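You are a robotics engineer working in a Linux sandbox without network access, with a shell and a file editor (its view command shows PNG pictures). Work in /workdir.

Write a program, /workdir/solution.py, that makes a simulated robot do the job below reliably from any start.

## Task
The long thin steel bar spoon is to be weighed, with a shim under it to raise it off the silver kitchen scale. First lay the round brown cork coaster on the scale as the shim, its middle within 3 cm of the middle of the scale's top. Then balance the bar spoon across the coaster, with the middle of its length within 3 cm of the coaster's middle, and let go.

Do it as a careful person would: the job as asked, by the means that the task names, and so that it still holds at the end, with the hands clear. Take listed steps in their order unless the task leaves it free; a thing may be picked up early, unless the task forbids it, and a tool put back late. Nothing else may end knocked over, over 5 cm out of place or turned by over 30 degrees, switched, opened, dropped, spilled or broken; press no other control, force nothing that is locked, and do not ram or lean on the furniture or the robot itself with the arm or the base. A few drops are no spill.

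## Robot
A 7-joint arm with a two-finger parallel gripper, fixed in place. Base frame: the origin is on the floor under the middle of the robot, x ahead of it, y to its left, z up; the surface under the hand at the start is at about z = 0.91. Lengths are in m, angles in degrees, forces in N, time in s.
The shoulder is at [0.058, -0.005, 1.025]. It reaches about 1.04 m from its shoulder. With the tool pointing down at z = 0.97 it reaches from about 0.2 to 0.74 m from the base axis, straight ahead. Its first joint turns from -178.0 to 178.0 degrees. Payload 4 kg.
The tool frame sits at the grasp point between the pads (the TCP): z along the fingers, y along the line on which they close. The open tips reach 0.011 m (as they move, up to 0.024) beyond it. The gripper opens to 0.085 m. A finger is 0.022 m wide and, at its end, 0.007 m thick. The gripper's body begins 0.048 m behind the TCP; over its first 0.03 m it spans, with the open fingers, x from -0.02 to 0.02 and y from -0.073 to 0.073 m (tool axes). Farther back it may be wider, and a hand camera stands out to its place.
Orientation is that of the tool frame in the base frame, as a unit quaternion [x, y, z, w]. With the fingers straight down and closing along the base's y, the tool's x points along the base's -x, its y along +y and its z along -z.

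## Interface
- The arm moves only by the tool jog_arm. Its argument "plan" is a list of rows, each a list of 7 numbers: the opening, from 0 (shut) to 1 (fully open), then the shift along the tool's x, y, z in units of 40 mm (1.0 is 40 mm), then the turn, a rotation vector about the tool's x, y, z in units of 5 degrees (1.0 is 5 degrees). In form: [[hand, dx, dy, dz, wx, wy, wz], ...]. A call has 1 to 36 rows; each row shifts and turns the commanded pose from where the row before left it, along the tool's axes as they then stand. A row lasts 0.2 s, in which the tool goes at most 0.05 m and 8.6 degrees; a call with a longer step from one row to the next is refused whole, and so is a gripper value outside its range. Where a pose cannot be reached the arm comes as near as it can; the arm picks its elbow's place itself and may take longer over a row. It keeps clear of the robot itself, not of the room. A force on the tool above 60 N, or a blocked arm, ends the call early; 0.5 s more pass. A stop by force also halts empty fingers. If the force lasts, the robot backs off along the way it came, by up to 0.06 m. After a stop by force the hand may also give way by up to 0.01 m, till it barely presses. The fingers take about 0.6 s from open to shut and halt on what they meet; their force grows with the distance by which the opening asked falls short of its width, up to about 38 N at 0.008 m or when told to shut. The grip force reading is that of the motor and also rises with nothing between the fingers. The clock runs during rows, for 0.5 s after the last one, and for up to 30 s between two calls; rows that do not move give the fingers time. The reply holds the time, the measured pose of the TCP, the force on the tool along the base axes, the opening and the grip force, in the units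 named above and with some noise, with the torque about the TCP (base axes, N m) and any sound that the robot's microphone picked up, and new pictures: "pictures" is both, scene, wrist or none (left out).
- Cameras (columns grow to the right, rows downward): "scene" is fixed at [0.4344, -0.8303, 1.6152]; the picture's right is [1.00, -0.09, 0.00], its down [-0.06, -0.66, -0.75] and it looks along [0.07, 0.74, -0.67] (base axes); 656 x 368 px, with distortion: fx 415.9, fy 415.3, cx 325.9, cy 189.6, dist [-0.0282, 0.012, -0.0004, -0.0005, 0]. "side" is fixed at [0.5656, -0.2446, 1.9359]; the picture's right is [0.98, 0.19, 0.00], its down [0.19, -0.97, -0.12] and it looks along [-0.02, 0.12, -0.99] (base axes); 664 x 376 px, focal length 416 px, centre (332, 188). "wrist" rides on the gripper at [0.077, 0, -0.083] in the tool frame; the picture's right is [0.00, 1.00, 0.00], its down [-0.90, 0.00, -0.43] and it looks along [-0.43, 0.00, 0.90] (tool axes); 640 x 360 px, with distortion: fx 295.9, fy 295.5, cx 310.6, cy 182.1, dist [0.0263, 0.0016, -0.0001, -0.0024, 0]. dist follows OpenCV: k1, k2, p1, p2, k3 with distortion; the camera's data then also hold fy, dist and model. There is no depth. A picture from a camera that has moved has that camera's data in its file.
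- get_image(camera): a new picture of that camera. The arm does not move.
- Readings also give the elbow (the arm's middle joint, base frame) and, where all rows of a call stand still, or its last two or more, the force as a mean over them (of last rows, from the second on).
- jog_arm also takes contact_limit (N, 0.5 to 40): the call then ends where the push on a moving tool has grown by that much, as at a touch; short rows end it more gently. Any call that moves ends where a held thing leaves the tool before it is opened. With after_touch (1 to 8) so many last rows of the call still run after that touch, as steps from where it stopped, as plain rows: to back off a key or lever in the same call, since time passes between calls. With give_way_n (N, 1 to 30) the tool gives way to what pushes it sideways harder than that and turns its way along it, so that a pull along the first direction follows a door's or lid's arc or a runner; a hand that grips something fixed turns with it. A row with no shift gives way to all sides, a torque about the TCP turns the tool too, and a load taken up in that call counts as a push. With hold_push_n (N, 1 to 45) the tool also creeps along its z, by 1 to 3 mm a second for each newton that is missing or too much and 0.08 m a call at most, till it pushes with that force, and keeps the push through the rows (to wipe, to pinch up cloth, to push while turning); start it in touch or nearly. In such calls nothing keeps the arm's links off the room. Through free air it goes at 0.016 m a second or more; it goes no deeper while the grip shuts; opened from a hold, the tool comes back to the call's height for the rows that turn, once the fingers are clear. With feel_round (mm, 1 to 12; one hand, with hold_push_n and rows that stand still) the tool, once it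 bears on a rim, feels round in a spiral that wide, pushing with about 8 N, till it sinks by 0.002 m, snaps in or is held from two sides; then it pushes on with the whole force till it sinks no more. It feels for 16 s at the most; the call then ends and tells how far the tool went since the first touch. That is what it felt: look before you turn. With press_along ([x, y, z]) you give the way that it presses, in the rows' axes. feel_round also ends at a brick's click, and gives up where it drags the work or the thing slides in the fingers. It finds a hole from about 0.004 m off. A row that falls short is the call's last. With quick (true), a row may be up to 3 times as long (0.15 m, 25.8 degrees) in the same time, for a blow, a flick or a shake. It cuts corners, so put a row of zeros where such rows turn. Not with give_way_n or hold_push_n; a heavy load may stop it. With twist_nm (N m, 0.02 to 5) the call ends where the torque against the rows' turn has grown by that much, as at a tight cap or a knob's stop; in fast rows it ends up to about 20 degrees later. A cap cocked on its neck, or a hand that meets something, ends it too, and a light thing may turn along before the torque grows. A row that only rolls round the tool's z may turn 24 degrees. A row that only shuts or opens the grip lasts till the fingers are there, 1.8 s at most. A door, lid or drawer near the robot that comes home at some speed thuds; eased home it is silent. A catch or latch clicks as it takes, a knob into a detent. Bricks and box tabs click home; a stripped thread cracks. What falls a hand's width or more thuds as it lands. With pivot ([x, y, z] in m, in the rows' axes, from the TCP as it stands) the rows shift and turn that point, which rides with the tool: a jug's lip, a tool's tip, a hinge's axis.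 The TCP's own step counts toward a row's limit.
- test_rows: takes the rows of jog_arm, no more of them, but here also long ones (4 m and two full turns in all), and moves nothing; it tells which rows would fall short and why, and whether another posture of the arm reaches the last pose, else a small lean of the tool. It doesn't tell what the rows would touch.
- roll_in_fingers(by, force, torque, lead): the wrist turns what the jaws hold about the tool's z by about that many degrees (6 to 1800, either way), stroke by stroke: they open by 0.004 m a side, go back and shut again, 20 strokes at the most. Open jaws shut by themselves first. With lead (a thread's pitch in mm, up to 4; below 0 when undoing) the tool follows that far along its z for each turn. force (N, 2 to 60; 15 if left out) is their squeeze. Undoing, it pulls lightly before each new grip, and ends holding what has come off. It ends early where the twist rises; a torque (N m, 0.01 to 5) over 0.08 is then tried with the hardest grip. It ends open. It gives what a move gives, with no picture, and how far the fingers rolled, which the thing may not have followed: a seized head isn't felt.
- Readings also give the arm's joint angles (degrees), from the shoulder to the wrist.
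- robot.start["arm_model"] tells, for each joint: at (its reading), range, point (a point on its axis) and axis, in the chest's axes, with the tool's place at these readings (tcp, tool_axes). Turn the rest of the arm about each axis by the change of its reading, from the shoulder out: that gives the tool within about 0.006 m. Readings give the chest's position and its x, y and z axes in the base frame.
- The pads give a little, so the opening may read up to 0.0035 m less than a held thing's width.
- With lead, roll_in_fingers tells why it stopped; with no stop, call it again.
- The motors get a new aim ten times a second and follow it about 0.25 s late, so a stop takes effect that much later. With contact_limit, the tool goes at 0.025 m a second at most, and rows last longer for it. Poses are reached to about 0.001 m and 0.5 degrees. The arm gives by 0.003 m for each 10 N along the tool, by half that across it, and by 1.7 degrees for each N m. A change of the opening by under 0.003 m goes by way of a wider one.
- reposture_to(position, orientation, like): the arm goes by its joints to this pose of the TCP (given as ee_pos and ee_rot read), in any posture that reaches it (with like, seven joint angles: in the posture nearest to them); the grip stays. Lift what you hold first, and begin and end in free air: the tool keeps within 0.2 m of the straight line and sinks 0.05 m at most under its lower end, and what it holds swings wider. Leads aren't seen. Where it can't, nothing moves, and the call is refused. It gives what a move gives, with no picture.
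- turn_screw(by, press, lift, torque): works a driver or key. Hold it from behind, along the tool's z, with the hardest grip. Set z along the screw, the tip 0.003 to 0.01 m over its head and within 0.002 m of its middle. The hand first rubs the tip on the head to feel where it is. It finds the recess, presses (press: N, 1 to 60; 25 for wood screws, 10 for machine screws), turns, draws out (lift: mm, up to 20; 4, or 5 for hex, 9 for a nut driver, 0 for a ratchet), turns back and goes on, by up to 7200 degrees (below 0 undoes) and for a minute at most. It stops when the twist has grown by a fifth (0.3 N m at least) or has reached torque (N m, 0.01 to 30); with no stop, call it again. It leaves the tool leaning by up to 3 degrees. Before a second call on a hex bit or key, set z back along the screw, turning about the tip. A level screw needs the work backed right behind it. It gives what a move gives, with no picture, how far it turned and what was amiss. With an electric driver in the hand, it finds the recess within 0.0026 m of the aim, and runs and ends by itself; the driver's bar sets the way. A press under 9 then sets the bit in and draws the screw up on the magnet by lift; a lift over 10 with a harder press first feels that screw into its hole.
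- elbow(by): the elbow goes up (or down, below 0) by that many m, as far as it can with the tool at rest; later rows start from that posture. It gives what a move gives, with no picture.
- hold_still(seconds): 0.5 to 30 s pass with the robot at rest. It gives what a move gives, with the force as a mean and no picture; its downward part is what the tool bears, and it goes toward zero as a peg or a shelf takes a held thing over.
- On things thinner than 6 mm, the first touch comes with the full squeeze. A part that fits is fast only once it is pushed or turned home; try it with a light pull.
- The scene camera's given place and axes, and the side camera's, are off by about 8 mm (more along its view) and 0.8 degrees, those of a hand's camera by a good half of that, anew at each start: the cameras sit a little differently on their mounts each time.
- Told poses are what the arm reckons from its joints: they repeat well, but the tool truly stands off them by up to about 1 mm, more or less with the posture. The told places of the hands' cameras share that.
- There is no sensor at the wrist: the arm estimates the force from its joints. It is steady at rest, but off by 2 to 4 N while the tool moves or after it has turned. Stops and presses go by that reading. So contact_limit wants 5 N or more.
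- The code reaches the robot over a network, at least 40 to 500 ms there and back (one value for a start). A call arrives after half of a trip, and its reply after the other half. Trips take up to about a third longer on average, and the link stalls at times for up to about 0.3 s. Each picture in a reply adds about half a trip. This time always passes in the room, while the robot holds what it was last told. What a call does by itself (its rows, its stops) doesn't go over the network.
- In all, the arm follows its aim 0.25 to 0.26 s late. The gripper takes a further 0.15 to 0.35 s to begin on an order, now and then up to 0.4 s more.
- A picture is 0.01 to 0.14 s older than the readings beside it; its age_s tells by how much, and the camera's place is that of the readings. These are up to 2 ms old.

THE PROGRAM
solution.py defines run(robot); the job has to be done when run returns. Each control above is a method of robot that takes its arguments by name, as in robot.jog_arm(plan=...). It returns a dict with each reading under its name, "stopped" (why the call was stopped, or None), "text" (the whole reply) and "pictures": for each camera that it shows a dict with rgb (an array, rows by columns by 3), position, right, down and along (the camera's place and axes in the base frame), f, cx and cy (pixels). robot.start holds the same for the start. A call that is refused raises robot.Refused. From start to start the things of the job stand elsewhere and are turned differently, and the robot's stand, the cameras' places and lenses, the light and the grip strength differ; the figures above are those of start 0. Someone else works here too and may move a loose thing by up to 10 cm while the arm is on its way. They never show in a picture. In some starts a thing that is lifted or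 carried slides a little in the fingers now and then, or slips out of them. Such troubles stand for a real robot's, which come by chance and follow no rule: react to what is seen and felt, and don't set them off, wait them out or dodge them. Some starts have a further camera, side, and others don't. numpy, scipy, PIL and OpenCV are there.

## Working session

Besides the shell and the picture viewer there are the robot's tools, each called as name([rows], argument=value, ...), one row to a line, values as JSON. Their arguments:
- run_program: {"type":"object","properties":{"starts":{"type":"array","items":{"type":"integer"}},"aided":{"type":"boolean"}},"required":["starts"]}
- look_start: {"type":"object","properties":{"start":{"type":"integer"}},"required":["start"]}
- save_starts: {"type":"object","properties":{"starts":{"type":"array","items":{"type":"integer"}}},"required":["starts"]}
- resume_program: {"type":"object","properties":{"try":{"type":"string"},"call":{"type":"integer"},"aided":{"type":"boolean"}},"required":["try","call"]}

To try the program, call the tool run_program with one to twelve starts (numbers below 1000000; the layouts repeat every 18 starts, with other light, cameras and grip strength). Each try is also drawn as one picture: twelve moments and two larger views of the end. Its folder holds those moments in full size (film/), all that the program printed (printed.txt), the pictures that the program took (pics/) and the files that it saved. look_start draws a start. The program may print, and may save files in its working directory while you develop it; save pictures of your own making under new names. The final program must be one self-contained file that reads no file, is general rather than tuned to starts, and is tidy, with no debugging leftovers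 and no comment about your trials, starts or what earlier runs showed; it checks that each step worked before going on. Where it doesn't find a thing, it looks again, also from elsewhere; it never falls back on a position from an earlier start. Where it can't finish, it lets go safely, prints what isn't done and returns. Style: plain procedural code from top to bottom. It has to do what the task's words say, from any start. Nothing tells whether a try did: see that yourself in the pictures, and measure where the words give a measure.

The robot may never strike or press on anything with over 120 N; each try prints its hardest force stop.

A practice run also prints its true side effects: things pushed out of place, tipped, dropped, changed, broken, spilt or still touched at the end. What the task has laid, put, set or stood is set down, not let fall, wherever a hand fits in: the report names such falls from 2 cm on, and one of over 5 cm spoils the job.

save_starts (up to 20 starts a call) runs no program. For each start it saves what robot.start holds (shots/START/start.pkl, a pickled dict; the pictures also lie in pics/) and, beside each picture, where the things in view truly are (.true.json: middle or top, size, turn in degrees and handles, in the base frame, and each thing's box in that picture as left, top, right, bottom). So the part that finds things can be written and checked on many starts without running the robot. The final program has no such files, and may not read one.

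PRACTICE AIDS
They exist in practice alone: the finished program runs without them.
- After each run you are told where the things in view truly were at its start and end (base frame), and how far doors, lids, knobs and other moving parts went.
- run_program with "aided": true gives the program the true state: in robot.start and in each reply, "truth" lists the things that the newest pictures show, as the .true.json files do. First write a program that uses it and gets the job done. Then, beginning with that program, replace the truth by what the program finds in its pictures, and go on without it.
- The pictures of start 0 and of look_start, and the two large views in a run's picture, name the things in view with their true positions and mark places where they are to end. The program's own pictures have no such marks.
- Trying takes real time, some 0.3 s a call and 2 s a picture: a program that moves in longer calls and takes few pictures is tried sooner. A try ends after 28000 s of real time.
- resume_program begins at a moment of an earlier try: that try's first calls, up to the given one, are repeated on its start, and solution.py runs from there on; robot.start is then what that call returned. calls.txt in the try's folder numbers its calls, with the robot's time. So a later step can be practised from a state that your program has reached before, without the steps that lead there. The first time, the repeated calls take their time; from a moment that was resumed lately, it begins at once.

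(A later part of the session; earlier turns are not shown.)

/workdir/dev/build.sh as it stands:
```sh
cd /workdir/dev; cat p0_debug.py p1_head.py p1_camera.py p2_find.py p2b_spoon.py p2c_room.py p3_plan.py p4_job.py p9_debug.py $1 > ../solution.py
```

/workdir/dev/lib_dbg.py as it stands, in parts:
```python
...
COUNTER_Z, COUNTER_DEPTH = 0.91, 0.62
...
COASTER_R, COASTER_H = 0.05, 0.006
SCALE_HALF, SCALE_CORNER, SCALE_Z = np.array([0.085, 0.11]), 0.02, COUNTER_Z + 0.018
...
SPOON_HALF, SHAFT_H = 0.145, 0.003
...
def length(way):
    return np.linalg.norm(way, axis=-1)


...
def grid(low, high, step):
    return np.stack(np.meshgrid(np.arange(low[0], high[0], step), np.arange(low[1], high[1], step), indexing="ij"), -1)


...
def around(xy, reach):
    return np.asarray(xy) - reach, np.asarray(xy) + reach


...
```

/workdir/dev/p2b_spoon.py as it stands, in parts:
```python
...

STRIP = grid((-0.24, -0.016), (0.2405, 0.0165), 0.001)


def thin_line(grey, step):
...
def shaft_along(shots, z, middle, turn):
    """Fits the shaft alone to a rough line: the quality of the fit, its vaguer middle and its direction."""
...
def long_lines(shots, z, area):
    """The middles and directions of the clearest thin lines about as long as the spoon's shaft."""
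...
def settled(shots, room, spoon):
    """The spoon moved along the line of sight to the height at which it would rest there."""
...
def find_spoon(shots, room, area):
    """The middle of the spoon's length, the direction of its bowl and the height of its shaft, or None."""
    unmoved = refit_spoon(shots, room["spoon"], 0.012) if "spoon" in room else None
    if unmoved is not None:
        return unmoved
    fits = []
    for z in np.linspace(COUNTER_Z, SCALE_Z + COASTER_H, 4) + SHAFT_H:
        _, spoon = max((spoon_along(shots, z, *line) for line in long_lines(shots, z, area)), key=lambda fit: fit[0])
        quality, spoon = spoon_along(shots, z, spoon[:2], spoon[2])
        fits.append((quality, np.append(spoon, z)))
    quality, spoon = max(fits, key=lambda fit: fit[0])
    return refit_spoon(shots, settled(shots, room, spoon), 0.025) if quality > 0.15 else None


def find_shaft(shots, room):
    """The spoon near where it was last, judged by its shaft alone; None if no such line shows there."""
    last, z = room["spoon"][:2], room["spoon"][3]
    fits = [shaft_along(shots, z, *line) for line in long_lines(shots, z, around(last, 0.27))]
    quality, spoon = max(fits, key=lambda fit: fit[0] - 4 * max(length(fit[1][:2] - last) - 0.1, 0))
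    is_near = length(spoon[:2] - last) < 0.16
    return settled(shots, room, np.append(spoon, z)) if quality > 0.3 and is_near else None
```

```bash
cd /workdir/dev; cat p1_head.py p1_camera.py p2_find.py p2c_room.py
```

```text
"""Lay the cork coaster on the kitchen scale and balance the bar spoon across it.

The coaster is wider than the gripper opens, so it is drawn to the counter's edge and pinched where it overhangs.
All looking is done with the hand camera. A pose is a pair of the TCP's position and the tool's axes (columns).
"""
from itertools import combinations, product

import cv2
import numpy as np
from scipy import ndimage
from scipy.optimize import least_squares
from scipy.signal import fftconvolve
from scipy.spatial.transform import Rotation

# The room and the things in it (m).
COUNTER_Z, COUNTER_DEPTH = 0.91, 0.62
STONE_RGB = np.array([58, 48, 37])
SHELF_SETBACK, SHELF_Z = 0.37, 1.375
COASTER_R, COASTER_H = 0.05, 0.006
SCALE_HALF, SCALE_CORNER, SCALE_Z = np.array([0.085, 0.11]), 0.02, COUNTER_Z + 0.018
SCALE_BUTTON = np.array([0.056, -0.085])
SPOON_HALF, SHAFT_H = 0.145, 0.003
SPOON_ENDS = ((0.1255, (0.02, 0.0124)), (-0.1365, (0.0085, 0.008)))
GLASS_R, GLASS_H = 0.032, 0.15
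FRUIT_R, FRUIT_H = 0.08, 0.27
WORK_AREA, MAP_STEP = ((0.25, -0.62), (1.1, 0.38)), 0.004

# The robot.
FULL_OPEN, FINGER_HALF = 0.0853, 0.011
SHOULDER, WRIST_BACK = np.array([0.058, -0.005, 1.025]), 0.31
DOWN_POSTURE = [-18, 0, 0, 85, 0, 85, 15]
LEVEL_POSTURE = [-70, 40, 8, 128, -62, 100, -95]
UP = np.array([0, 0, 1.0])

# How the job is done.
HIGH_Z, CARRY_Z = 1.12, 0.981
TIP_GAP = 0.0025
EDGE_SEAT = 0.0145
CARRY_DIP = 35
SPOON_OPENING = 0.23
GOOD_OFFSET, MOST_OFFSET = 0.017, 0.026
SURVEY = ((0.40, -0.10, 1.19, 0, 14), (0.38, 0.10, 1.19, 20, 14), (0.50, 0.12, 1.19, 10, 28),
          (0.58, 0.12, 1.15, 0, 46), (0.58, -0.10, 1.15, 0, 46), (0.50, -0.10, 1.19, 0, 28),
          (0.57, -0.31, 1.15, -10, 46), (0.48, -0.33, 1.19, -15, 28), (0.36, -0.30, 1.19, -30, 14))
SURVEY_SHIFTS = ((0, 0, 0), (-0.02, 0.04, -0.03), (-0.03, -0.04, 0.02))
ASIDES = [(0, 0), (-0.05, 0.07), (0.04, -0.08)]


class Trouble(Exception):
    """A step did not work."""


class Unseen(Trouble):
    """A thing does not show where it was."""


def heading(degrees):
    a = np.radians(degrees)
    return np.stack([np.cos(a), np.sin(a)], -1)


def bearing(way):
    return np.degrees(np.arctan2(way[..., 1], way[..., 0]))


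def length(way):
    return np.linalg.norm(way, axis=-1)


def at_height(xy, z):
    xy = np.asarray(xy, float)
    return np.concatenate([xy, np.broadcast_to(z, xy.shape[:-1])[..., None]], -1)


# ---------------------------------------------------------------- the hand camera

def camera_of(shot, mount):
    """Place and axes (right, down, along) of a shot's camera, with the mount's error taken out."""
    axes = shot["axes"]
    return shot["position"] + axes @ mount[:3], axes @ cv2.Rodrigues(mount[3:])[0]


def project(shot, points):
    d = (points - shot["eye"]) @ shot["look"]
    depth = np.maximum(d[..., 2], 1e-3)
    x, y = np.clip(d[..., 0] / depth, -2, 2), np.clip(d[..., 1] / depth, -2, 2)
    k1, k2, p1, p2, k3 = shot["dist"]
    r2 = x * x + y * y
    gain = np.maximum(1 + r2 * (k1 + r2 * (k2 + r2 * k3)), 0.7)
    u = x * gain + 2 * p1 * x * y + p2 * (r2 + 2 * x * x)
    v = y * gain + p1 * (r2 + 2 * y * y) + 2 * p2 * x * y
    return (shot["f"] * u + shot["cx"]).astype(np.float32), (shot["fy"] * v + shot["cy"]).astype(np.float32)


def make_shot(reply, mount):
    """The wrist picture of a reply, with a mask of the pixels that the fingers leave free."""
    pic = reply["pictures"]["wrist"]
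    shot = {"rgb": np.asarray(pic["rgb"], np.float32), "position": np.array(pic["position"], float),
            "axes": Rotation.from_matrix(np.column_stack([pic["right"], pic["down"], pic["along"]])).as_matrix(),
            "f": pic["f"], "fy": pic.get("fy", pic["f"]), "cx": pic["cx"], "cy": pic["cy"],
            "dist": np.array(pic.get("dist", np.zeros(5)), float)}
    shot["eye"], shot["look"] = camera_of(shot, mount)
    tcp, axes = np.array(reply["ee_pos"]), Rotation.from_quat(reply["ee_rot"]).as_matrix()
    gap, tip = reply["width"] / 2, tip_reach(reply["width"])
    hidden = np.zeros(shot["rgb"].shape[:2], np.uint8)
    for side in (-1, 1):
        pad = [(x, side * y, z) for x in (-0.011, 0.011) for y in (gap, gap + 0.008) for z in (tip, tip - 0.04)]
        link = [(x, side * y, z) for x in (-0.018, 0.018)
                for y, z in ((gap, tip - 0.036), (gap + 0.03, tip - 0.04), (0.07, tip - 0.075), (0.0, -0.06))]
        for part in (pad, link):
            corners = np.column_stack(project(shot, tcp + np.array(part) @ axes.T))
            cv2.fillConvexPoly(hidden, cv2.convexHull(corners.astype(np.int32)), 1)
    margin = 21 if mount.any() else 45
    shot["free"] = (cv2.dilate(hidden, np.ones((margin, margin), np.uint8)) == 0).astype(np.float32)
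    return shot


def tip_reach(width):
    """How far the finger tips stand beyond the TCP at this opening."""
    return np.sqrt(0.0572 ** 2 - (width / 2 - 0.0056) ** 2) - 0.0329


def sample(shot, points):
    """The picture's values at a 2-d array of points in the room, and which of them it shows."""
    u, v = project(shot, points)
    values = cv2.remap(shot["rgb"], u, v, cv2.INTER_LINEAR, borderMode=cv2.BORDER_REPLICATE)
    return values, cv2.remap(shot["free"], u, v, cv2.INTER_LINEAR) > 0.99


def grid(low, high, step):
    return np.stack(np.meshgrid(np.arange(low[0], high[0], step), np.arange(low[1], high[1], step), indexing="ij"), -1)


def blur(image, sigma):
    return cv2.GaussianBlur(image.astype(np.float32), (0, 0), sigma)


def speckle(rgb):
    """The fine grain of a picture, free of shading."""
    grey = np.log(rgb.mean(-1) + 25)
    return blur(grey, 0.7) - blur(grey, 3)


def peak_offset(three):
    return 0.5 * (three[0] - three[2]) / min(three[0] - 2 * three[1] + three[2], -1e-9)


def patch_shift(first, second, i, j, half):
    """By how many cells the patch about a cell lies shifted in the second map; None without one clear match."""
    patch, window = (image[i - k:i + k + 1, j - k:j + k + 1] for image, k in ((first, half), (second, 2 * half)))
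    fit = cv2.matchTemplate(window, patch, cv2.TM_CCOEFF_NORMED)
    u, v = np.unravel_index(fit.argmax(), fit.shape)
    if fit[u, v] < 0.55 or not (0 < u < 2 * half and 0 < v < 2 * half) or (fit > 0.7 * fit[u, v]).sum() > 14:
        return None
    return np.array([u + peak_offset(fit[u - 1:u + 2, v]), v + peak_offset(fit[u, v - 1:v + 2])]) - half


def matched_rays(shots):
    """For each two shots, the rays in their cameras' axes that meet the same spots of the counter's grain."""
    step, half = 0.0015, 14
    cells = grid(*WORK_AREA, step)
    views = [sample(shot, at_height(cells, COUNTER_Z)) for shot in shots]
    grains = [speckle(rgb) for rgb, _ in views]
    inner = [cv2.erode(seen.astype(np.uint8), np.ones((2 * half + 9,) * 2, np.uint8)) for _, seen in views]
    spots = list(product(*(range(2 * half, size - 2 * half, 20) for size in cells.shape[:2])))
    pairs = []
    for b, a in combinations(range(len(shots)), 2):
        here, there = [], []
        for i, j in spots:
            shift = patch_shift(grains[a], grains[b], i, j, half) if inner[a][i, j] and inner[b][i, j] else None
            if shift is not None:
                here.append(cells[i, j])
                there.append(cells[i, j] + shift * step)
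        if here:
            pairs.append([(shots[k], (at_height(xy, COUNTER_Z) - shots[k]["eye"]) @ shots[k]["look"])
                          for k, xy in ((a, here), (b, there))])
    return pairs


def fit_mount(shots):
    """The camera's offset on the hand: the one that makes the counter's grain agree between views."""
    pairs = matched_rays(shots)

    def on_counter(shot, rays, mount):
        eye, look = camera_of(shot, mount)
        rays = rays @ look.T
        return eye[:2] + rays[:, :2] * (COUNTER_Z - eye[2]) / rays[:, 2:]

    def misfit(mount):
        gaps = [(on_counter(*a, mount) - on_counter(*b, mount)).ravel() / 0.0007 for a, b in pairs]
        return np.concatenate(gaps + [mount / np.repeat([0.005, 0.008], 3)])

    mount = least_squares(misfit, np.full(6, 1e-5), loss="soft_l1", x_scale=0.005).x
    return least_squares(misfit, mount, loss="cauchy", x_scale=0.005).x


# ---------------------------------------------------------------- finding the coaster and the scale

def top_views(shots, cells, z):
    """The shots as seen from straight above on a level plane; those that miss the area are left out."""
    views = [sample(shot, at_height(cells, z)) for shot in shots]
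    return [(rgb, seen) for rgb, seen in views if seen.any()] or views[:1]


def shrink(mask, radius):
    return cv2.erode(mask.astype(np.uint8), disc(radius), borderValue=1) > 0


def disc(radius):
    size = 2 * int(round(radius)) + 1
    return cv2.getStructuringElement(cv2.MORPH_ELLIPSE, (size, size))


def blend(values, weights):
    """Mean over the views that show each place."""
    return sum(v * w for v, w in zip(values, weights)) / np.maximum(sum(np.float32(w) for w in weights), 1e-6)


def around(xy, reach):
    return np.asarray(xy) - reach, np.asarray(xy) + reach


def best_cells(score, count, apart):
    """The highest peaks of a map."""
    score, peaks = score.copy(), []
    for _ in range(count):
        i, j = np.unravel_index(score.argmax(), score.shape)
        peaks.append((i, j))
        score[max(i - apart, 0):i + apart + 1, max(j - apart, 0):j + apart + 1] = -np.inf
    return peaks


def outline_steps(shots, points, normals, z, reach, step=0.0005):
    """How strongly the colour changes across an outline, for each of its points and each offset."""
    offsets = np.arange(-reach, reach + step / 2, step)
    places = at_height(points[:, None] + normals[:, None] * offsets[:, None], z)
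    changes, seens = [], []
    for shot in shots:
        rgb, seen = sample(shot, places)
        slope = ndimage.gaussian_filter1d(np.log(rgb + 25), 0.0009 / step, axis=1, order=1) * 0.001 / step
        changes.append(np.linalg.norm(ndimage.uniform_filter1d(slope, 3, axis=0), axis=-1))
        seens.append(ndimage.minimum_filter(seen, (3, 9)))
    return offsets, blend(changes, seens), np.any(seens, 0)


def snap_outline(shots, outline, place, z, reaches):
    """Moves an outline (x, y, turn) onto the edges in the pictures.

    Returns the place, the share of the outline that is in view and the share of that which lies on an edge."""
    place = np.array(place, float)
    for reach in reaches:
        turn = Rotation.from_euler("z", place[2], degrees=True).as_matrix()[:2, :2]
        arms, normals = outline[0] @ turn.T, outline[1] @ turn.T
        offsets, change, seen = outline_steps(shots, place[:2] + arms, normals, z, reach)
        usable = seen.all(1)
        found = usable & (change.max(1) > 0.03)
        if found.sum() < 8:
            return place, usable.mean(), 0.0
        gaps = offsets[change.argmax(1)]
        lever = np.column_stack([normals, arms[:, 0] * normals[:, 1] - arms[:, 1] * normals[:, 0]])
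        move = least_squares(lambda m: np.append((lever @ m - gaps)[found], [0.1, 0.1, 0.01] * m), np.zeros(3),
                             loss="cauchy", f_scale=reach / 5).x
        place += [move[0], move[1], np.degrees(move[2])]
    return place, usable.mean(), (found & (np.abs(lever @ move - gaps) < 0.0018)).sum() / usable.sum()


def coaster_outline():
    normals = heading(np.arange(0, 360, 3))
    return COASTER_R * normals, normals


def scale_outline():
    """Points along the four straight sides of the scale's top, side by side, and their normals."""
    points, normals = [], []
    for k in range(4):
        out, along = heading(90 * k), heading(90 * k + 90)
        span = np.linspace(-1, 1, 40) * (SCALE_HALF[1 - k % 2] - SCALE_CORNER)
        points.append(out * SCALE_HALF[k % 2] + span[:, None] * along)
        normals.append(np.tile(out, (40, 1)))
    return np.vstack(points), np.vstack(normals)


def scale_distance(scale, xy):
    """Signed distance from the rim of the scale's top."""
    local = (xy - scale[:2]) @ np.column_stack([heading(scale[2]), heading(scale[2] + 90)])
    over = np.abs(local) - (SCALE_HALF - SCALE_CORNER)
    return np.linalg.norm(np.maximum(over, 0), axis=-1) + np.minimum(over.max(-1), 0) - SCALE_CORNER


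def colour_gain(shots):
    """Factors for red, green and blue that take out exposure and colour cast, judged by the counter's stone."""
    views = top_views(shots, grid((0.43, -0.3), (0.85, 0.05), 0.004), COUNTER_Z)
    return STONE_RGB / np.maximum(np.median(np.vstack([blur(rgb, 1.5)[seen] for rgb, seen in views]), 0), 1)


def corkiness(rgb, gain):
    """Near 1 where the picture is finely mottled in every direction and orange-brown, or pale yellow if overexposed."""
    raw = blur(rgb, 1.5) + 1
    red, green, blue = np.moveaxis(raw * gain, -1, 0)
    pale = np.clip((raw[..., 0] - 235) / 15, 0, 1) * np.clip((raw[..., 2] - 80) / 40, 0, 1)
    hue, vivid = (green - blue) / np.maximum(red - blue, 1), (red - blue) / red
    colour = np.clip((vivid - 0.2 + 0.15 * pale) / 0.15, 0, 1) * np.clip((0.85 + 0.5 * pale - hue) / 0.12, 0, 1)
    colour *= (hue > 0.2) * np.clip((np.maximum(red, green) - blue - 22) / 28, 0, 1)
    grey = blur(np.log(rgb[..., 1:].mean(-1) + 25), 0.7)
    mottle = np.min([cv2.medianBlur(blur(np.abs(grey - cv2.blur(grey, way)), 1), 5) for way in ((1, 5), (5, 1))], 0)
    burnt_out = np.clip((raw[..., 1] - 235) / 12, 0, 1) * np.clip((raw[..., 0] - raw[..., 2] - 6) / 14, 0, 1)
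    return np.maximum(colour * np.clip(mottle * (1 + pale) / 0.008 - 0.3, 0.1, 1), burnt_out)


def find_coaster(shots, room, area=WORK_AREA, least_in_view=0.45):
    """The middle of the coaster, on the counter, leaning on the scale or on top of it; None if it doesn't show."""
    cells = grid(*area, 0.002)
    radius = length(grid((-0.064, -0.064), (0.065, 0.065), 0.002))
    on_counter = cells[..., 0] > edge_x(room["edge"], cells[..., 1]) - 0.005
    best = (0, None)
    for share in (0, 0.5, 1):
        z = COUNTER_Z + share * (SCALE_Z - COUNTER_Z) + COASTER_H
        views = top_views(shots, cells, z)
        seen = np.any([s for _, s in views], 0)
        cork = blend([corkiness(rgb, room["gain"]) for rgb, _ in views], [s for _, s in views])
        inner = mean_under(cork, seen, radius < COASTER_R - 0.003, min(0.15 + least_in_view, 0.5))
        outer = mean_under(cork, seen, (radius > COASTER_R + 0.003) & (radius < 0.064), 0.45)
        for cell in best_cells((inner - outer) * on_counter, 4, 20):
            place, in_view, on_edge = snap_outline(shots, coaster_outline(), [*cells[cell], 0], z,
                                                   (0.012, 0.006, 0.004))
            quality = on_edge * (inner[cell] - outer[cell] / 2)
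            rim = scale_distance(room["scale"], place[:2])
            due_share = np.interp(rim, [0, 0.005, COASTER_R - 0.005, COASTER_R], [1, 0.5, 0.5, 0])
            rank = quality - 0.4 * abs(share - due_share)
            if in_view > least_in_view and quality > 0.55 + max(0.4 - in_view, 0) / 2 and rank > best[0]:
                best = (rank, place[:2])
            DEBUG.append(('coaster', round(rank, 2), place[:2].round(4), round(z, 3), round(inner[cell], 2), round(outer[cell], 2), round(in_view, 2), round(on_edge, 2)))
    return best[1]


def mean_under(image, seen, kernel, least):
    """Mean of a map under a kernel laid on each cell; less than that share in view counts against it."""
    total, count = (cv2.filter2D(np.float32(m), -1, np.float32(kernel), borderType=cv2.BORDER_CONSTANT)
                    for m in (image * seen, seen))
    return total / np.maximum(count, least * kernel.sum())


def find_scale(shots, area=WORK_AREA):
    """The middle of the scale's top and the direction of its short axis, or None."""
    cells = grid(*area, 0.0015)
    views = top_views(shots, cells, SCALE_Z)
    seens = [shrink(s, 3) for _, s in views]
    smooth = blend([np.clip(2 - blur(np.abs(speckle(rgb)), 1.5) / 0.013, 0, 1) for rgb, _ in views], seens)
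    smooth, seen, cells = blur(smooth, 1)[::2, ::2], np.any(seens, 0)[::2, ::2], cells[::2, ::2]
    patch = grid((-0.15, -0.15), (0.151, 0.151), 0.003)
    turns, scores = np.arange(0, 180, 4), []
    for turn in turns:
        distance = scale_distance(np.array([0, 0, turn]), patch)
        inside = mean_under(smooth, seen, (distance < -0.01) & (distance > -0.026), 0.6)
        rim = mean_under(1 - smooth, seen, np.abs(distance) < 0.005, 0.6)
        scores.append(inside * rim * rim)
    best = (0, None)
    score, turn = np.max(scores, 0), turns[np.argmax(scores, 0)]
    for cell in best_cells(score, 4, 12):
        place, in_view, on_edge = snap_outline(shots, scale_outline(), [*cells[cell], turn[cell]], SCALE_Z,
                                               (0.009, 0.005, 0.004))
        if score[cell] > 0.45 and in_view > 0.8 and on_edge > 0.75 and score[cell] * on_edge > best[0]:
            best = (score[cell] * on_edge, place)
        DEBUG.append(('scale', round(score[cell] * on_edge, 2), place.round(4), round(score[cell], 2), round(in_view, 2), round(on_edge, 2)))
    return best[1]


# ---------------------------------------------------------------- finding the counter's edge and what is in the way

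def find_edge(shots):
    """The counter's front edge as x = a + b y: where the grain that all views agree on begins; or None."""
    step = 0.0015
    cells = grid((0.22, -0.3), (0.62, 0.2), step)
    views = top_views(shots, cells, COUNTER_Z)
    grains, seens = [speckle(rgb) for rgb, _ in views], [shrink(seen, 3) for _, seen in views]
    agree, paired = np.zeros(cells.shape[:2]), np.zeros(cells.shape[:2])
    for a in range(len(views)):
        for b in range(a):
            both = seens[a] & seens[b]
            agree += both * blur(grains[a] * grains[b], 2) / (blur(grains[a] ** 2 + grains[b] ** 2, 2) / 2 + 0.001)
            paired += both
    profile = ndimage.uniform_filter1d(agree.sum(1) / (paired.sum(1) + 20), 15)
    rough = cells[8 + np.argmax(profile[16:] - profile[:-16]), 0, 0]
    span = np.linspace(-0.25, 0.25, 120)
    outline = np.column_stack([0 * span, span]), np.tile([1.0, 0.0], (len(span), 1))
    place, in_view, on_edge = snap_outline(shots, outline, [rough + 0.003, -0.05, 0], COUNTER_Z, (0.012, 0.005))
    slope = -np.radians(place[2])
    DEBUG.append(('edge', round(in_view, 2), round(on_edge, 2)))
    return np.array([place[0] - slope * place[1], slope]) if in_view > 0.3 and on_edge > 0.5 else None


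def edge_x(edge, y):
    return edge[0] + edge[1] * y


def map_fittings(shots, edge, coaster, scale):
    """A map of the distance from whatever is lighter than the dark stone, such as the sink's rim."""
    cells = grid(*WORK_AREA, MAP_STEP)
    views = top_views(shots, cells, COUNTER_Z)
    darkest = np.min([np.where(seen, blur(rgb.mean(-1), 1), 0) + 999 * ~seen for rgb, seen in views], 0)
    inside = cells[..., 0] - edge_x(edge, cells[..., 1])
    stone = np.median(darkest[(inside > 0) & (inside < 0.5) & (np.abs(cells[..., 1] + 0.1) < 0.2)])
    light = (darkest > 2.8 * stone) & (inside > 0.07)
    light &= (length(cells - coaster) > COASTER_R + 0.01) & (scale_distance(scale, cells) > 0.01)
    labels, _ = ndimage.label(light)
    large = light & (np.bincount(labels.ravel())[labels] * MAP_STEP ** 2 > 0.003)
    return (ndimage.distance_transform_edt(~large) - ndimage.distance_transform_edt(large)) * MAP_STEP


def upright_edges(shot, places):
    """How clearly an upright line as tall as the glass shows at each place, and whether the place is in view."""
    foot, above = shot["eye"][:2], shot["eye"][2] - COUNTER_Z
    turns, spans = np.arange(-180, 180, 0.25), np.arange(np.log(0.04), np.log(2), 0.01)
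    rgb, seen = sample(shot, at_height(foot + np.exp(spans)[:, None, None] * heading(turns), COUNTER_Z))
    grey = np.log(rgb.mean(-1) + 25)
    slopes = [np.abs(ndimage.gaussian_filter(grey, (5, 1.3), order=order)) for order in ((0, 1), (1, 0))]
    edges = np.clip(cv2.dilate(slopes[0] - 2 * slopes[1], np.ones((1, 3), np.uint8)) / 0.05, 0, 1) * seen
    rows = int(np.log(above / (above - GLASS_H)) / 0.01)
    total, count = (cv2.blur(np.float32(image), (1, rows), anchor=(0, 0)) for image in (edges, seen))
    column = np.float32((bearing(places - foot) + 180) / 0.25)
    row = np.float32((np.log(length(places - foot) + 1e-6) - spans[0]) / 0.01)
    total, count = (cv2.remap(image, column, row, cv2.INTER_LINEAR) for image in (total, count))
    return total / np.maximum(count, 0.3), count > 0.3


def find_glass(shots, edge):
    """Where the clear tall glass stands, found by its two walls; None if there is none."""
    cells = grid((edge[0] + 0.04, -0.55), (edge[0] + COUNTER_DEPTH - 0.04, 0.3), 0.003)
    scores, seens = [], []
    for shot in shots:
        across = heading(bearing(cells - shot["eye"][:2]) + 90)
        offsets = (-GLASS_R + 0.004, GLASS_R - 0.004, -GLASS_R - 0.01, GLASS_R + 0.01)
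        places = np.vstack([cells + offset * across for offset in offsets])
        edges, seen = (np.split(image, 4) for image in upright_edges(shot, places))
        scores.append(np.sqrt(edges[0] * edges[1]) - (edges[2] + edges[3]) / 4)
        seens.append(seen[0] & seen[1])
    score = blur(sum(s * w for s, w in zip(scores, seens)) / (np.sum(seens, 0) + 1.5), 1)
    cell = np.unravel_index(score.argmax(), score.shape)
    return cells[cell] if score[cell] > 0.2 else None


def find_fruit(shots, edge):
    """Where the yellow pineapple stands; None if there is none."""
    cells = grid((edge[0] + 0.04, -0.6), (edge[0] + COUNTER_DEPTH, 0.35), 0.005)
    score = 0
    for height in (0.03, 0.06, 0.09, 0.12):
        views = top_views(shots, cells, COUNTER_Z + height)
        yellows = []
        for rgb, seen in views:
            red, green, blue = np.moveaxis(blur(rgb, 1) + 1, -1, 0)
            yellows.append(seen * (green > 1.9 * blue) * (green > 0.7 * red) * (green > 60))
        score += blur(np.sum(yellows, 0) / (np.sum([seen for _, seen in views], 0) + 0.7), 5) / 4
    cell = np.unravel_index(score.argmax(), score.shape)
    return cells[cell] if score[cell] > 0.4 else None
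```

```bash
cd /workdir/dev; cat p3_plan.py p0_debug.py p9_debug.py; cat ../runs/029_start121/calls.txt | cut -c1-170 | sed -n 60,130p
```

```text
# ---------------------------------------------------------------- poses, and room for them

def pointing_down(yaw, lean):
    """Tool axes with the fingers down, their tips leaning toward yaw, and the camera on that side."""
    out, down = np.sin(np.radians(lean)), np.cos(np.radians(lean))
    x, z = at_height(down * heading(yaw), out), at_height(out * heading(yaw), -down)
    return np.stack([x, np.cross(z, x), z], -1)


def pointing_level(yaw, dip):
    """Tool axes with one finger over the other, pointing toward yaw and down by dip; the camera is on the left."""
    x = at_height(heading(yaw + 90), 0)
    z = at_height(np.cos(np.radians(dip)) * heading(yaw), -np.sin(np.radians(dip)))
    return np.stack([x, np.cross(z, x), z], -1)


def shifted(pose, by):
    return pose[0] + by, pose[1]


def between(start, end, shares):
    """Poses on the straight way from one pose to another."""
    turn = Rotation.from_matrix(start[1].T @ end[1]).as_rotvec()
    turns = Rotation.from_rotvec(np.outer(shares, turn)).as_matrix()
    return start[0] + np.outer(shares, end[0] - start[0]), start[1] @ turns


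def hand_balls(width):
    """The hand and wrist as balls (x, y, z, radius) in the tool's frame."""
    gap, tip = width / 2, tip_reach(width)
    knuckle = 0.04 + 0.28 * gap
    half = [(-0.006, gap + 0.0035, tip - 0.005, 0.005), (0.006, gap + 0.0035, tip - 0.005, 0.005),
            (0, gap + 0.004, tip - 0.022, 0.011), (0, knuckle, tip - 0.06, 0.021), (0, knuckle, -0.075, 0.021),
            (0.055, 0.03, -0.148, 0.03)]
    middle = [(0, 0, -0.075, 0.035), (-0.03, 0, -0.098, 0.028), (0.078, 0, -0.093, 0.023), (0, 0, -0.125, 0.043),
              (0, 0, -0.18, 0.043), (0, 0, -0.24, 0.048), (0, 0, -WRIST_BACK, 0.055)]
    return np.array(half + [(x, -y, z, r) for x, y, z, r in half] + middle)


def fittings_distance(room, xy):
    cell = np.moveaxis((xy - WORK_AREA[0]) / MAP_STEP, -1, 0)
    return ndimage.map_coordinates(room["fittings"], cell, order=1, mode="nearest")


def footprints(room, xy, skip):
    """For each thing on the counter, the level distance from it and the height of its top."""
    prints = [(fittings_distance(room, xy), COUNTER_Z + 0.006)]
    prints += [(length(xy - middle) - radius - 0.006, COUNTER_Z + height) for middle, radius, height in room["posts"]]
    scale, spoon = room["scale"], room["spoon"]
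    if "scale" not in skip:
        prints.append((scale_distance(scale, xy), SCALE_Z))
    button = SCALE_BUTTON @ np.array([heading(scale[2]), heading(scale[2] + 90)])
    prints += [(length(xy - scale[:2] - side * button) - 0.01, SCALE_Z + 0.003) for side in (-1, 1)]
    if "spoon" not in skip:
        along, across = (xy - spoon[:2]) @ heading(spoon[2]), (xy - spoon[:2]) @ heading(spoon[2] + 90)
        shaft = np.hypot(np.maximum(np.abs(along) - SPOON_HALF, 0), across) - 0.003
        ends = np.minimum(np.hypot(along - 0.126, across) - 0.015, np.hypot(along + 0.136, across) - 0.009)
        prints.append((np.minimum(shaft, ends), spoon[3] + 0.005))
    return prints


def wrist_reach(pose):
    return length(pose[0] - WRIST_BACK * pose[1][..., 2] - SHOULDER)


def clearance(room, pose, balls, skip=()):
    """For each pose, the least gap between the balls and the room; the slack in the arm's reach counts as one."""
    points = pose[0][..., None, :] + balls[:, :3] @ np.swapaxes(pose[1], -1, -2)
    xy, z = points[..., :2], points[..., 2]
    inside = xy[..., 0] - edge_x(room["edge"], xy[..., 1])
    sides = [(distance, z - top) for distance, top in footprints(room, xy, skip)]
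    sides += [(SHELF_SETBACK - inside, SHELF_Z - z), (COUNTER_DEPTH - inside, 0 * z)]
    gaps = [np.hypot(np.maximum(a, 0), np.maximum(b, 0)) + np.minimum(np.maximum(a, b), 0) for a, b in sides]
    reach = wrist_reach(pose)
    return np.minimum((np.min(gaps, 0) - balls[:, 3]).min(-1), np.minimum(0.705 - reach, reach - 0.265))


def crowding(gap):
    """The cost of a gap: none from 25 mm on, 1 at a touch and steeply more beyond."""
    return np.maximum(1 - gap / 0.025, 0) ** 3 + 1000 * np.maximum(-gap, 0)


def pose_above(room, pose, balls, skip=()):
    """A pose above all but the tallest things from which the hand gets straight down to this one."""
    low, shares = shifted(pose, 0.03 * UP), np.linspace(0, 1, 10)
    options = [(at_height(pose[0][:2] - [back, 0], HIGH_Z), pose[1]) for back in (0, 0.04, 0.08, 0.12, 0.16)]
    costs = [crowding(clearance(room, between(low, high, shares), balls, skip)).sum() for high in options]
    return options[np.argmin(costs + 0.01 * np.arange(len(options)))]


def cradle_pose(centre, floor, back, lean, width):
    """The pose in which both finger tips touch the coaster's rim from the direction back."""
    axes = pointing_down(back, lean)
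    behind = np.sqrt(COASTER_R ** 2 - width ** 2 / 4) + (COASTER_H - TIP_GAP) * np.tan(np.radians(lean))
    corner = at_height(centre + behind * heading(back), floor + TIP_GAP)
    position = corner - axes @ [-FINGER_HALF, 0, tip_reach(width)]
    return position, np.where((np.abs(back) > 95)[..., None, None], axes * [-1, -1, 1], axes)


def pull_costs(room, starts, ends, floor=COUNTER_Z, width=FULL_OPEN, skip=()):
    """For each straight pull of the coaster, its cost and the best lean of the hand."""
    span, back = length(starts - ends), bearing(starts - ends)[:, None]
    centres = starts[:, None] + np.linspace(0, 1, 12)[:, None] * (ends - starts)[:, None]
    rim = np.min([distance for distance, top in footprints(room, centres, skip) if top > floor], 0) - COASTER_R
    seat = centres[..., 0] - edge_x(room["edge"], centres[..., 1])
    overhang = np.maximum(EDGE_SEAT - 0.002 - seat[:, 1:].min(1), 0)
    cost = span * (0.3 + 4 * crowding(rim).mean(1) + 8000 * overhang)
    centres[:, 0] += 0.015 * heading(back[:, 0])
    leans, hand = np.array([0, 18, 32]), []
    for lean in leans:
        tight = crowding(clearance(room, cradle_pose(centres, floor, back, lean, width), hand_balls(width), skip))
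        hand.append(4 * span * tight.mean(1) + 0.3 * tight[:, 0] + 0.002 * lean)
    return cost + np.min(hand, 0) + 0.001 * np.maximum(np.abs(back[:, 0]) - 45, 0), leans[np.argmin(hand, 0)]


def pinch_pose(room, centre, yaw):
    """The pose that has the overhanging part of the coaster between the pads, just clear of the counter's edge."""
    axes = pointing_level(yaw, 0)
    depth = centre[0] - edge_x(room["edge"], centre[1]) + 0.004 + FINGER_HALF * np.sin(np.radians(yaw))
    tip = at_height(centre - depth * np.array([1, np.tan(np.radians(0.55 * yaw))]), COUNTER_Z + COASTER_H / 2)
    return tip - tip_reach(0) * axes[:, 2], axes


def plan_pinch(room, centre):
    """The cost of pinching the coaster at this place on the edge, and the best direction to come from."""
    options = []
    for yaw in range(25, 60, 5):
        pose = pinch_pose(room, centre, yaw)
        poses = pose[0] - np.outer([0, 0.03, 0.06], pose[1][:, 2]), pose[1]
        gap = min(clearance(room, poses, hand_balls(0.03)).min(), 0.51 - wrist_reach(pose), wrist_reach(pose) - 0.275)
        options.append((0.5 * crowding(gap) + 0.003 * abs(yaw - 40), yaw))
    return min(options)


def plan_pull(room):
    """Where to pull the coaster next on its way to the edge, in at most two straight pulls."""
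    coaster, edge = room["coaster"], room["edge"]
    goals = np.array([(edge_x(edge, y) + EDGE_SEAT, y) for y in np.arange(-0.34, 0.14, 0.01)])
    at_goal = np.array([plan_pinch(room, goal)[0] for goal in goals])
    direct = pull_costs(room, np.tile(coaster, (len(goals), 1)), goals)[0] + at_goal
    if direct.min() < 0.3:
        return goals[direct.argmin()]
    vias = grid((edge[0] + 0.03, -0.4), (coaster[0] + 0.1, 0.25), 0.02).reshape(-1, 2)
    vias = vias[length(vias - coaster) > 0.025]
    first = pull_costs(room, np.tile(coaster, (len(vias), 1)), vias)[0]
    best = (direct.min(), goals[direct.argmin()])
    for k in np.argsort(first + 0.3 * vias[:, 0])[:150]:
        second = pull_costs(room, np.tile(vias[k], (len(goals[::2]), 1)), goals[::2])[0] + at_goal[::2]
        cost = 0.1 + first[k] + second.min()
        if cost < best[0]:
            best = (cost, vias[k])
    DEBUG.append(('pull', round(best[0], 2), round(direct.min(), 2)))
    return best[1]


def set_down_pose(middle, floor, yaw, held):
    """The pose in which the dipped coaster's far rim all but touches the floor; held is its middle in the hand."""
    axes = pointing_level(yaw, CARRY_DIP)
    far_rim = at_height(middle + (COASTER_R - 0.001) * heading(yaw), floor + 0.006)
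    return far_rim - axes @ (held + [0, 0, COASTER_R]), axes


def plan_set_down(room, held):
    """The direction in which the hand is to point over the scale."""
    options = []
    for yaw in range(5, 60, 5):
        pose = set_down_pose(room["scale"][:2], SCALE_Z, yaw, held)
        gap = clearance(room, pose, hand_balls(0.025), ["scale"])
        options.append((crowding(gap) + abs(wrist_reach(pose) - 0.48), yaw))
    return min(options)[1]


def grasp_pose(spoon, yaw, lean, offset):
    """The pose with the shut finger tips on what the spoon lies on, offset from its middle toward yaw."""
    axes = pointing_down(yaw, lean)
    tip = at_height(spoon[:2] + offset * heading(yaw), spoon[3] - SHAFT_H + FINGER_HALF * np.sin(np.radians(lean)))
    return tip - tip_reach(0) * axes[:, 2], axes


def plan_grasp(room):
    """The yaw, lean and offset with which the hand has the most room and both fingers get down beside the shaft."""
    spoon, options = room["spoon"], []
    tips = grid((-0.013, -0.02), (0.014, 0.021), 0.0065).reshape(-1, 2)
    for yaw in (spoon[2] + [0, 180] + 180) % 360 - 180:
        for offset in (0, -0.015, 0.015, -0.03, 0.03, -0.045, 0.045, -0.06, 0.06):
            under = spoon[:2] + (tips + [offset, 0]) @ np.array([heading(yaw), heading(yaw + 90)])
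            depth = spoon[3] - floor_under(room, under).max()
            cost = 5 * (depth < 0.001) + 0.25 * (depth < 2 * SHAFT_H) + 6 * abs(offset) + max(abs(yaw) - 95, 0)
            for lean in (6, 12, 18, 24):
                pose = shifted(grasp_pose(spoon, yaw, lean, offset), 0.01 * UP)
                gap = clearance(room, pose, hand_balls(SPOON_OPENING * FULL_OPEN), ["spoon", "scale"])
                options.append((cost + crowding(gap) + 0.01 * lean, yaw, lean, offset))
    return min(options)[1:]


def with_spoon(lean, offset):
    """The balls of the hand together with those of the spoon that it holds."""
    position, axes = grasp_pose(np.array([0, 0, 0, SHAFT_H]), 0, lean, offset)
    along = np.linspace(-SPOON_HALF + 0.01, SPOON_HALF - 0.01, 14)
    points = (at_height(np.outer(along, [1, 0]), SHAFT_H) - position) @ axes
    return np.vstack([hand_balls(0.004), np.column_stack([points, np.where(np.abs(along) > 0.1, 0.012, 0.008)])])


def plan_lay(room, goal, yaw, lean, offset):
    """The pose for laying the spoon at the goal: near the goal's direction, with room all round."""
    options = []
    for new_yaw in range(-90, 91, 5):
        pose = grasp_pose(goal, new_yaw, lean, offset)
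        gap = clearance(room, shifted(pose, 0.03 * UP), with_spoon(lean, offset), ["spoon", "scale"])
        askew = abs((new_yaw - goal[2] + 90) % 180 - 90)
        slack = 25 if is_raised(goal) else 0
        options.append((crowding(gap) + 0.02 * max(askew - slack, 0) + 0.002 * abs(new_yaw - yaw), new_yaw))
    return grasp_pose(goal, min(options)[1], lean, offset)


def is_raised(spoon):
    return spoon[3] > COUNTER_Z + 2 * SHAFT_H


def plan_carry(room, start, end, balls):
    """The pose to pass through so that what the hand holds stays over the counter and clear of tall things."""
    options = []
    places = grid((room["edge"][0] + 0.08, -0.35), (0.75, 0.2), 0.05).reshape(-1, 2)
    for place in [(start[0][:2] + end[0][:2]) / 2, *places]:
        for axes in between(start, end, [0, 0.5, 1])[1]:
            via, cost = (at_height(place, start[0][2]), axes), 0
            for a, b in ((start, via), (via, end)):
                poses = between(a, b, np.linspace(0, 1, 14))
                gaps = clearance(room, poses, balls, ["spoon", "scale"]), fittings_distance(room, poses[0][:, :2])
                cost += 3 * crowding(np.minimum(gaps[0] - 0.01, gaps[1])).mean() + length(a[0] - b[0])
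            options.append((cost, via))
    return min(options, key=lambda option: option[0])[1]
import pickle, numpy as np
np.set_printoptions(precision=4, suppress=True, linewidth=200)
DEBUG, SHOTS, ARM = [], [], []
def fmt(v):
    if isinstance(v, (tuple, list)): return '(' + ' '.join(fmt(x) for x in v) + ')'
    return f'{v:.4g}' if isinstance(v, (float, np.floating)) else str(v)
def LOG(*a): print(*map(fmt, a), file=open('log.txt', 'a'))
def REPORT(arm, found):
    T = {t['name'].split()[-1]: t for t in arm['reply'].get('truth', [])}
    for name, place in found.items():
        D = sorted([d for d in DEBUG if d[0] == name], key=lambda d: -d[1])
        t = T.get(name)
        err = None if place is None or t is None else ((place[:2] - t['centre'][:2]) * 1000).round(1)
        LOG(f"[{len(SHOTS)-1}] t={arm['reply']['time_s']}", name, place, 'err', err, D[0][1:] if D else '', *([t['centre'], t['tilt']] if t and place is None else []))
    DEBUG.clear()
def SAVE(arm): ARM.append(arm)
_run = run
def run(robot):
    try: _run(robot)
    finally: pickle.dump(dict(shots=SHOTS, mount=ARM[0]['mount']), open('shots.pkl', 'wb'))
60 170.8 s reposture_to
61 172.6 s jog_arm
62 173.7 s jog_arm
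63 176.1 s jog_arm
64 177.2 s jog_arm
65 179.1 s jog_arm
66 180.2 s jog_arm
67 182.0 s jog_arm
68 183.1 s jog_arm
69 186.0 s jog_arm
70 187.0 s jog_arm
71 188.8 s jog_arm
72 189.9 s jog_arm
73 192.9 s jog_arm
74 194.8 s jog_arm
75 196.4 s jog_arm
76 197.5 s jog_arm
77 199.4 s jog_arm
78 200.5 s jog_arm
79 230.0 s jog_arm
80 231.1 s jog_arm
81 236.2 s jog_arm
82 237.3 s jog_arm
83 246.2 s jog_arm
84 247.3 s jog_arm
85 257.3 s jog_arm
86 258.4 s jog_arm
87 266.5 s jog_arm
88 267.6 s jog_arm
89 269.3 s jog_arm
90 270.4 s jog_arm
91 277.7 s reposture_to
92 279.0 s jog_arm
93 280.1 s jog_arm
94 282.4 s jog_arm
95 283.4 s jog_arm
96 285.3 s jog_arm
97 286.4 s jog_arm
98 288.1 s jog_arm
99 289.2 s jog_arm
100 292.2 s jog_arm
101 294.1 s jog_arm
102 295.9 s jog_arm
103 297.0 s jog_arm
104 300.1 s jog_arm
105 301.9 s jog_arm
106 303.6 s jog_arm
107 304.7 s jog_arm
108 306.5 s jog_arm
109 307.6 s jog_arm
110 338.4 s jog_arm
111 339.5 s jog_arm
112 344.2 s jog_arm
113 345.4 s jog_arm
114 353.4 s jog_arm
115 354.6 s jog_arm
116 363.7 s jog_arm
117 365.6 s jog_arm
118 374.3 s jog_arm
119 375.4 s jog_arm
120 377.2 s jog_arm
121 378.2 s jog_arm
122 386.1 s reposture_to
123 387.2 s jog_arm
124 388.3 s jog_arm
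125 391.3 s jog_arm
126 393.1 s jog_arm
127 395.0 s jog_arm
128 396.1 s jog_arm
129 397.8 s jog_arm
130 398.9 s jog_arm
```

```bash
cd /workdir/dev; python - <<'E'
s=open('p2b_spoon.py').read()
i=s.index('def find_shaft')
s=s[:i]+'''def find_shaft(shots, room):
    """The spoon near where it was last, judged by its shaft alone; None if no such line shows there."""
    last = room["spoon"][:2]
    fits = [(*shaft_along(shots, z, *line), z)
            for z in SHAFT_HEIGHTS for line in long_lines(shots, z, around(last, 0.27))]
    quality, spoon, z = max(fits, key=lambda fit: fit[0] - 4 * max(length(fit[1][:2] - last) - 0.1, 0))
    is_near = length(spoon[:2] - last) < 0.16
    return settled(shots, room, np.append(spoon, z)) if quality > 0.38 and is_near else None
'''
s=s.replace("for z in np.linspace(COUNTER_Z, SCALE_Z + COASTER_H, 4) + SHAFT_H:","for z in SHAFT_HEIGHTS:")
s=s.replace("STRIP = grid((-0.24, -0.016), (0.2405, 0.0165), 0.001)\n","STRIP = grid((-0.24, -0.016), (0.2405, 0.0165), 0.001)\nSHAFT_HEIGHTS = np.linspace(COUNTER_Z, SCALE_Z + COASTER_H, 4) + SHAFT_H\n")
open('p2b_spoon.py','w').write(s)
E
sh build.sh; cp ../solution.py lib_dbg.py; time python t_shaft2.py
```

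```text
029_start121 25 93 [-7.  0. -0.] 0.61 0.27 | [-6.  0. -0.] 0.61 0.27 | [-6.  0. -0.] 0.61 0.27 |
029_start121 40 93 [-7.  0. -0.] 0.57 0.3 | [-7.  0. -0.] 0.57 0.3 | [-7.  0. -0.] 0.57 0.36 |
029_start121 55 93 [79.  1. -0.] 0.57 0.32 | [-7.  0. -0.] 0.57 0.31 | [-6.  0. -0.] 0.57 0.31 |
021_start0 39 91 [-63.  -0.   1.] 0.71 0.33 | [-55.   0.  -0.] 0.71 0.3 | [-63.  -0.   1.] 0.71 0.33 |
021_start0 52 91 [-57.  -0.   1.] 0.67 0.31 | [-51.   0.   0.] 0.68 0.33 | [-56.  -0.   1.] 0.67 0.3 |
021_start0 65 91 [-58.   0.   0.] 0.66 0.31 | [-55.   0.  -0.] 0.66 0.34 | [-61.  -0.   1.] 0.65 0.3 |
022_start0 10 91 [-62.  -0.   1.] 0.66 0.3 | [-54.   1.  -0.] 0.66 0.31 | [-62.   0.   1.] 0.66 0.34 |
020_start3 32 11 [-25.  -1.  -1.] 0.55 0.36 | [-25.  -1.  -1.] 0.54 0.39 | [-23.  -1.  -1.] 0.55 0.26 |
019_start85 20 4 [11.  1. -1.] 0.54 0.31 | [11.  1. -0.] 0.54 0.27 | [12.  1. -0.] 0.51 0.31 |
019_start83 17 3 [72. -1.  1.] 0.43 0.28 | [-49.  -1.  -1.] 0.43 0.22 | [72. -2.  1.] 0.42 0.27 |
real	2m59.071s
user	3m8.698s
sys	0m11.901s
```

```bash
cd /workdir; cat runs/029_start121/log.txt | cut -c1-230 | sed -n 1,50p; sed -n 40,62p runs/029_start121/calls.txt
```

```text
[8] t=35.7 edge [0.3794 0.0005] err None (1 0.9)
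[8] t=35.7 scale [ 0.4818 -0.3054 26.7734] err [0.8 0.6] (0.7 [ 0.4818 -0.3054 26.7734] 0.7 1 1)
[8] t=35.7 coaster [ 0.5576 -0.0421] err [ 0.6 -0.1] (0.97 [ 0.5576 -0.0421] 0.916 1 0.07 1 1)
[8] t=35.7 spoon [0.564  0.1179 0.4167 0.913 ] err [-0.   0.9] (0.57 [0.564 0.118 0.417] 0.913)
posts ([ 0.7704 -0.055 ] [ 0.8394 -0.325 ])
[9] t=69.9 coaster [ 0.5577 -0.0421] err [ 0.7 -0.1] (0.96 [ 0.5577 -0.0421] 0.916 1 0.08 1 1)
slide [ 0.5577 -0.0421] [ 0.3939 -0.06  ] 6.237 0 0.02666
[10] t=77.7 coaster [ 0.5576 -0.0418] err [0.6 0.2] (1 [ 0.5576 -0.0418] 0.916 1 0 0.22 1)
[11] t=90.0 coaster [ 0.3949 -0.0597] err [0.9 0.3] (0.88 [ 0.3949 -0.0597] 0.916 1 0.17 1 0.97)
pinch (0 40) [ 0.3949 -0.0597] [0.3794 0.0005]
scale_from_hand [ 0.4829 -0.3051 26.6708] [ 0.4818 -0.3054 26.7734] 0.3125 0.74 0.006
[13] t=140.0 coaster [ 0.4825 -0.3068] err [0.5 0.2] (0.95 [ 0.4825 -0.3068] 0.934 1 0.06 1 0.98)
[13] t=140.0 scale [ 0.4815 -0.3061 26.7136] err [ 0.5 -0.1] (0.69 [ 0.4815 -0.3061 26.7136] 0.69 0.89 1)
[14] t=149.0 spoon [0.566  0.1173 0.1042 0.913 ] err [2.  0.3] (0.43 [0.566 0.117 0.104] 0.913)
grasp 0.1042 6 0
stopped stopped in row 6: the force on the tool changed by as much as was asked; the commanded pose now lies on the row's line, as far along as the tool got [0.5641 0.1175 0.9363] 0.0192
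carry [ 0.4594 -0.3     0.981 ] -0.115 5
stopped stopped in row 20: the held thing left the tool; the commanded pose is now the measured one [ 0.471  -0.256   0.9822] 0
TRACE (lay_spoon set_spoon_down carry_spoon move travel) opening 0 width 0.0039 0 165.2 on: [-0.0001, -0.0002, 1.0249] chest axes: [[1.0, -0.0001, 0.0], [0.0001, 1.0, 0.0001], [0.0, -0.0001, 1.0]] stopped in row 20: the held thing
TROUBLE a move was stopped: stopped in row 20: the held thing left the tool; the commanded pose is now the measured one
[23] t=200.5 edge [ 0.3793 -0.0009] err None (1 0.89)
[23] t=200.5 scale [ 0.4817 -0.3052 26.7958] err [0.7 0.8] (0.59 [ 0.4817 -0.3052 26.7958] 0.59 1 0.99)
[23] t=200.5 coaster [ 0.4819 -0.3059] err [-0.1  1.1] (0.89 [ 0.4819 -0.3059] 0.934 1 0.23 1 1)
[23] t=200.5 spoon None err None (0.08 [ 0.474 -0.226  0.75 ] 0.929) (0.476 -0.227 0.93) 93
posts ([ 0.7703 -0.055 ] [ 0.8143 -0.32  ])
[24] t=231.1 coaster [ 0.4825 -0.3066] err [0.5 0.4] (0.96 [ 0.4825 -0.3066] 0.934 1 0.04 1 0.98)
[24] t=231.1 scale [ 0.4817 -0.3059 26.6644] err [0.7 0.1] (0.59 [ 0.4817 -0.3059 26.6644] 0.6 0.89 0.99)
[25] t=237.3 spoon None err None (0.09 [  0.479  -0.225 180.854] 0.913) (0.476 -0.227 0.93) 93
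[26] t=247.3 spoon None err None (0.08 [  0.549  -0.225 180.625] 0.913) (0.476 -0.227 0.93) 93
[27] t=258.4 spoon None err None (0.09 [  0.483  -0.227 181.708] 0.929) (0.476 -0.227 0.93) 93
[29] t=270.4 spoon None err None (0.11 [  0.479  -0.226 176.396] 0.929) (0.476 -0.227 0.93) 93
TROUBLE the spoon is not where it was
[38] t=307.6 edge [0.3795 0.0008] err None (1 0.9)
[38] t=307.6 scale [ 0.4816 -0.3056 26.7505] err [0.6 0.4] (0.6 [ 0.4816 -0.3056 26.7505] 0.61 1 0.99)
[38] t=307.6 coaster [ 0.4817 -0.3057] err [-0.3  1.3] (0.89 [ 0.4817 -0.3057] 0.934 1 0.23 1 1)
[38] t=307.6 spoon None err None (0.1 [  0.528  -0.226 358.813] 0.929) (0.476 -0.227 0.93) 93
posts ([ 0.7705 -0.055 ] [ 0.8395 -0.325 ])
[39] t=339.5 coaster [ 0.4827 -0.3067] err [0.7 0.3] (0.92 [ 0.4827 -0.3067] 0.934 1 0.06 1 0.95)
[39] t=339.5 scale [ 0.4817 -0.3061 26.6283] err [ 0.7 -0.1] (0.59 [ 0.4817 -0.3061 26.6283] 0.59 0.89 0.99)
[40] t=345.4 spoon None err None (0.12 [  0.478  -0.226 175.563] 0.929) (0.476 -0.227 0.93) 93
[41] t=354.6 spoon None err None (0.11 [  0.592  -0.431 289.062] 0.937) (0.476 -0.227 0.93) 93
[42] t=365.6 spoon None err None (0.07 [  0.56   -0.231 174.521] 0.921) (0.476 -0.227 0.93) 93
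[44] t=378.2 spoon None err None (0.11 [  0.478  -0.226 176.5  ] 0.929) (0.476 -0.227 0.93) 93
TROUBLE the spoon is not where it was
[53] t=415.9 edge [ 0.3795 -0.0003] err None (1 0.87)
[53] t=415.9 scale [ 0.4817 -0.3055 26.7532] err [0.7 0.5] (0.59 [ 0.4817 -0.3055 26.7532] 0.6 1 0.99)
[53] t=415.9 coaster [ 0.482  -0.3058] err [0.  1.2] (0.88 [ 0.482  -0.3058] 0.934 1 0.22 1 0.99)
[53] t=415.9 spoon None err None (0.08 [  0.543  -0.226 180.437] 0.929) (0.476 -0.227 0.93) 93
posts ([ 0.7705 -0.055 ] [ 0.8395 -0.325 ])
[54] t=447.7 coaster [ 0.4825 -0.3068] err [0.5 0.2] (0.94 [ 0.4825 -0.3068] 0.934 1 0.04 1 0.96)
40 115.5 s jog_arm
41 117.1 s jog_arm
42 119.8 s jog_arm
43 123.0 s jog_arm
44 124.5 s jog_arm
45 126.2 s jog_arm
46 137.1 s reposture_to
47 138.9 s jog_arm
48 140.0 s jog_arm
49 147.1 s jog_arm
50 149.0 s jog_arm
51 151.3 s jog_arm
52 153.8 s jog_arm
53 155.8 s jog_arm
54 156.9 s jog_arm
55 158.4 s jog_arm
56 160.4 s jog_arm
57 165.2 s jog_arm
58 166.6 s jog_arm
59 168.1 s jog_arm
60 170.8 s reposture_to
61 172.6 s jog_arm
62 173.7 s jog_arm
```

```bash
cd /workdir/dev; cat > x_rolled121.py <<'E'
_survey = survey
def survey(arm, room):
    room.setdefault("spoon", np.array([0.471, -0.256, 2, 0.931]))
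    room.setdefault("spoon's own place", np.array([0.564, 0.118, 0, 0.913]))
    _survey(arm, room)
E
sh build.sh x_rolled121.py
```

```text
(no output)
```

resume_program(try="029_start121", call=59, aided=true)

```text
start 121: the program ran to its end; ended at 425 s after 96 calls; force stops 0; side effects: none; picture: runs/030_start121/film.png
truly, at the start (base frame, m): coaster middle [0.557, -0.042, 0.913], turned -68.0 degrees; kitchen scale middle [0.481, -0.306, 0.919], turned 27.0 degrees; bar spoon middle [0.564, 0.117, 0.914], turned 0.0 degrees
truly, at the end (base frame, m): coaster middle [0.482, -0.305, 0.931], turned -74.0 degrees; kitchen scale middle [0.481, -0.306, 0.919], turned 27.0 degrees; bar spoon middle [0.479, -0.305, 0.936], turned 5.0 degrees; kitchen scale tare button middle [0.569, -0.358, 0.929], slid to -0.0 (shut 0.0, open 0.002); top back bar drawer middle [0.625, -0.193, 0.787], slid to 0.0 (shut 0.0, open 0.475); pineapple middle [0.85, -0.33, 1.045], turned -90.0 degrees; tall glass middle [0.77, -0.056, 0.985], turned -90.0 degrees
truly, parts that move: kitchen scale tare button slides from 0 (shut) to 2 (open) mm: -0 at the start, -0 to -0 on the way, -0 at the end; tap spout turns from 0 (shut) to 60 (open) degrees: 0 at the start, 0 to 0 on the way, 0 at the end; top back bar drawer slides from 0 (shut) to 475 (open) mm: 0 at the start, 0 to 0 on the way, 0 at the end; second back bar drawer slides from 0 (shut) to 475 (open) mm: 0 at the start, 0 to 0 on the way, 0 at the end; tap lever turns from 0 (shut) to 40 (open) degrees: 0 at the start, 0 to 0 on the way, 0 at the end
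A step did not work: a move was stopped: stopped in row 8: the held thing left the tool; the commanded pose is now the measured one
Done: the coaster lies on the middle of the scale, with the spoon balanced across it.
```

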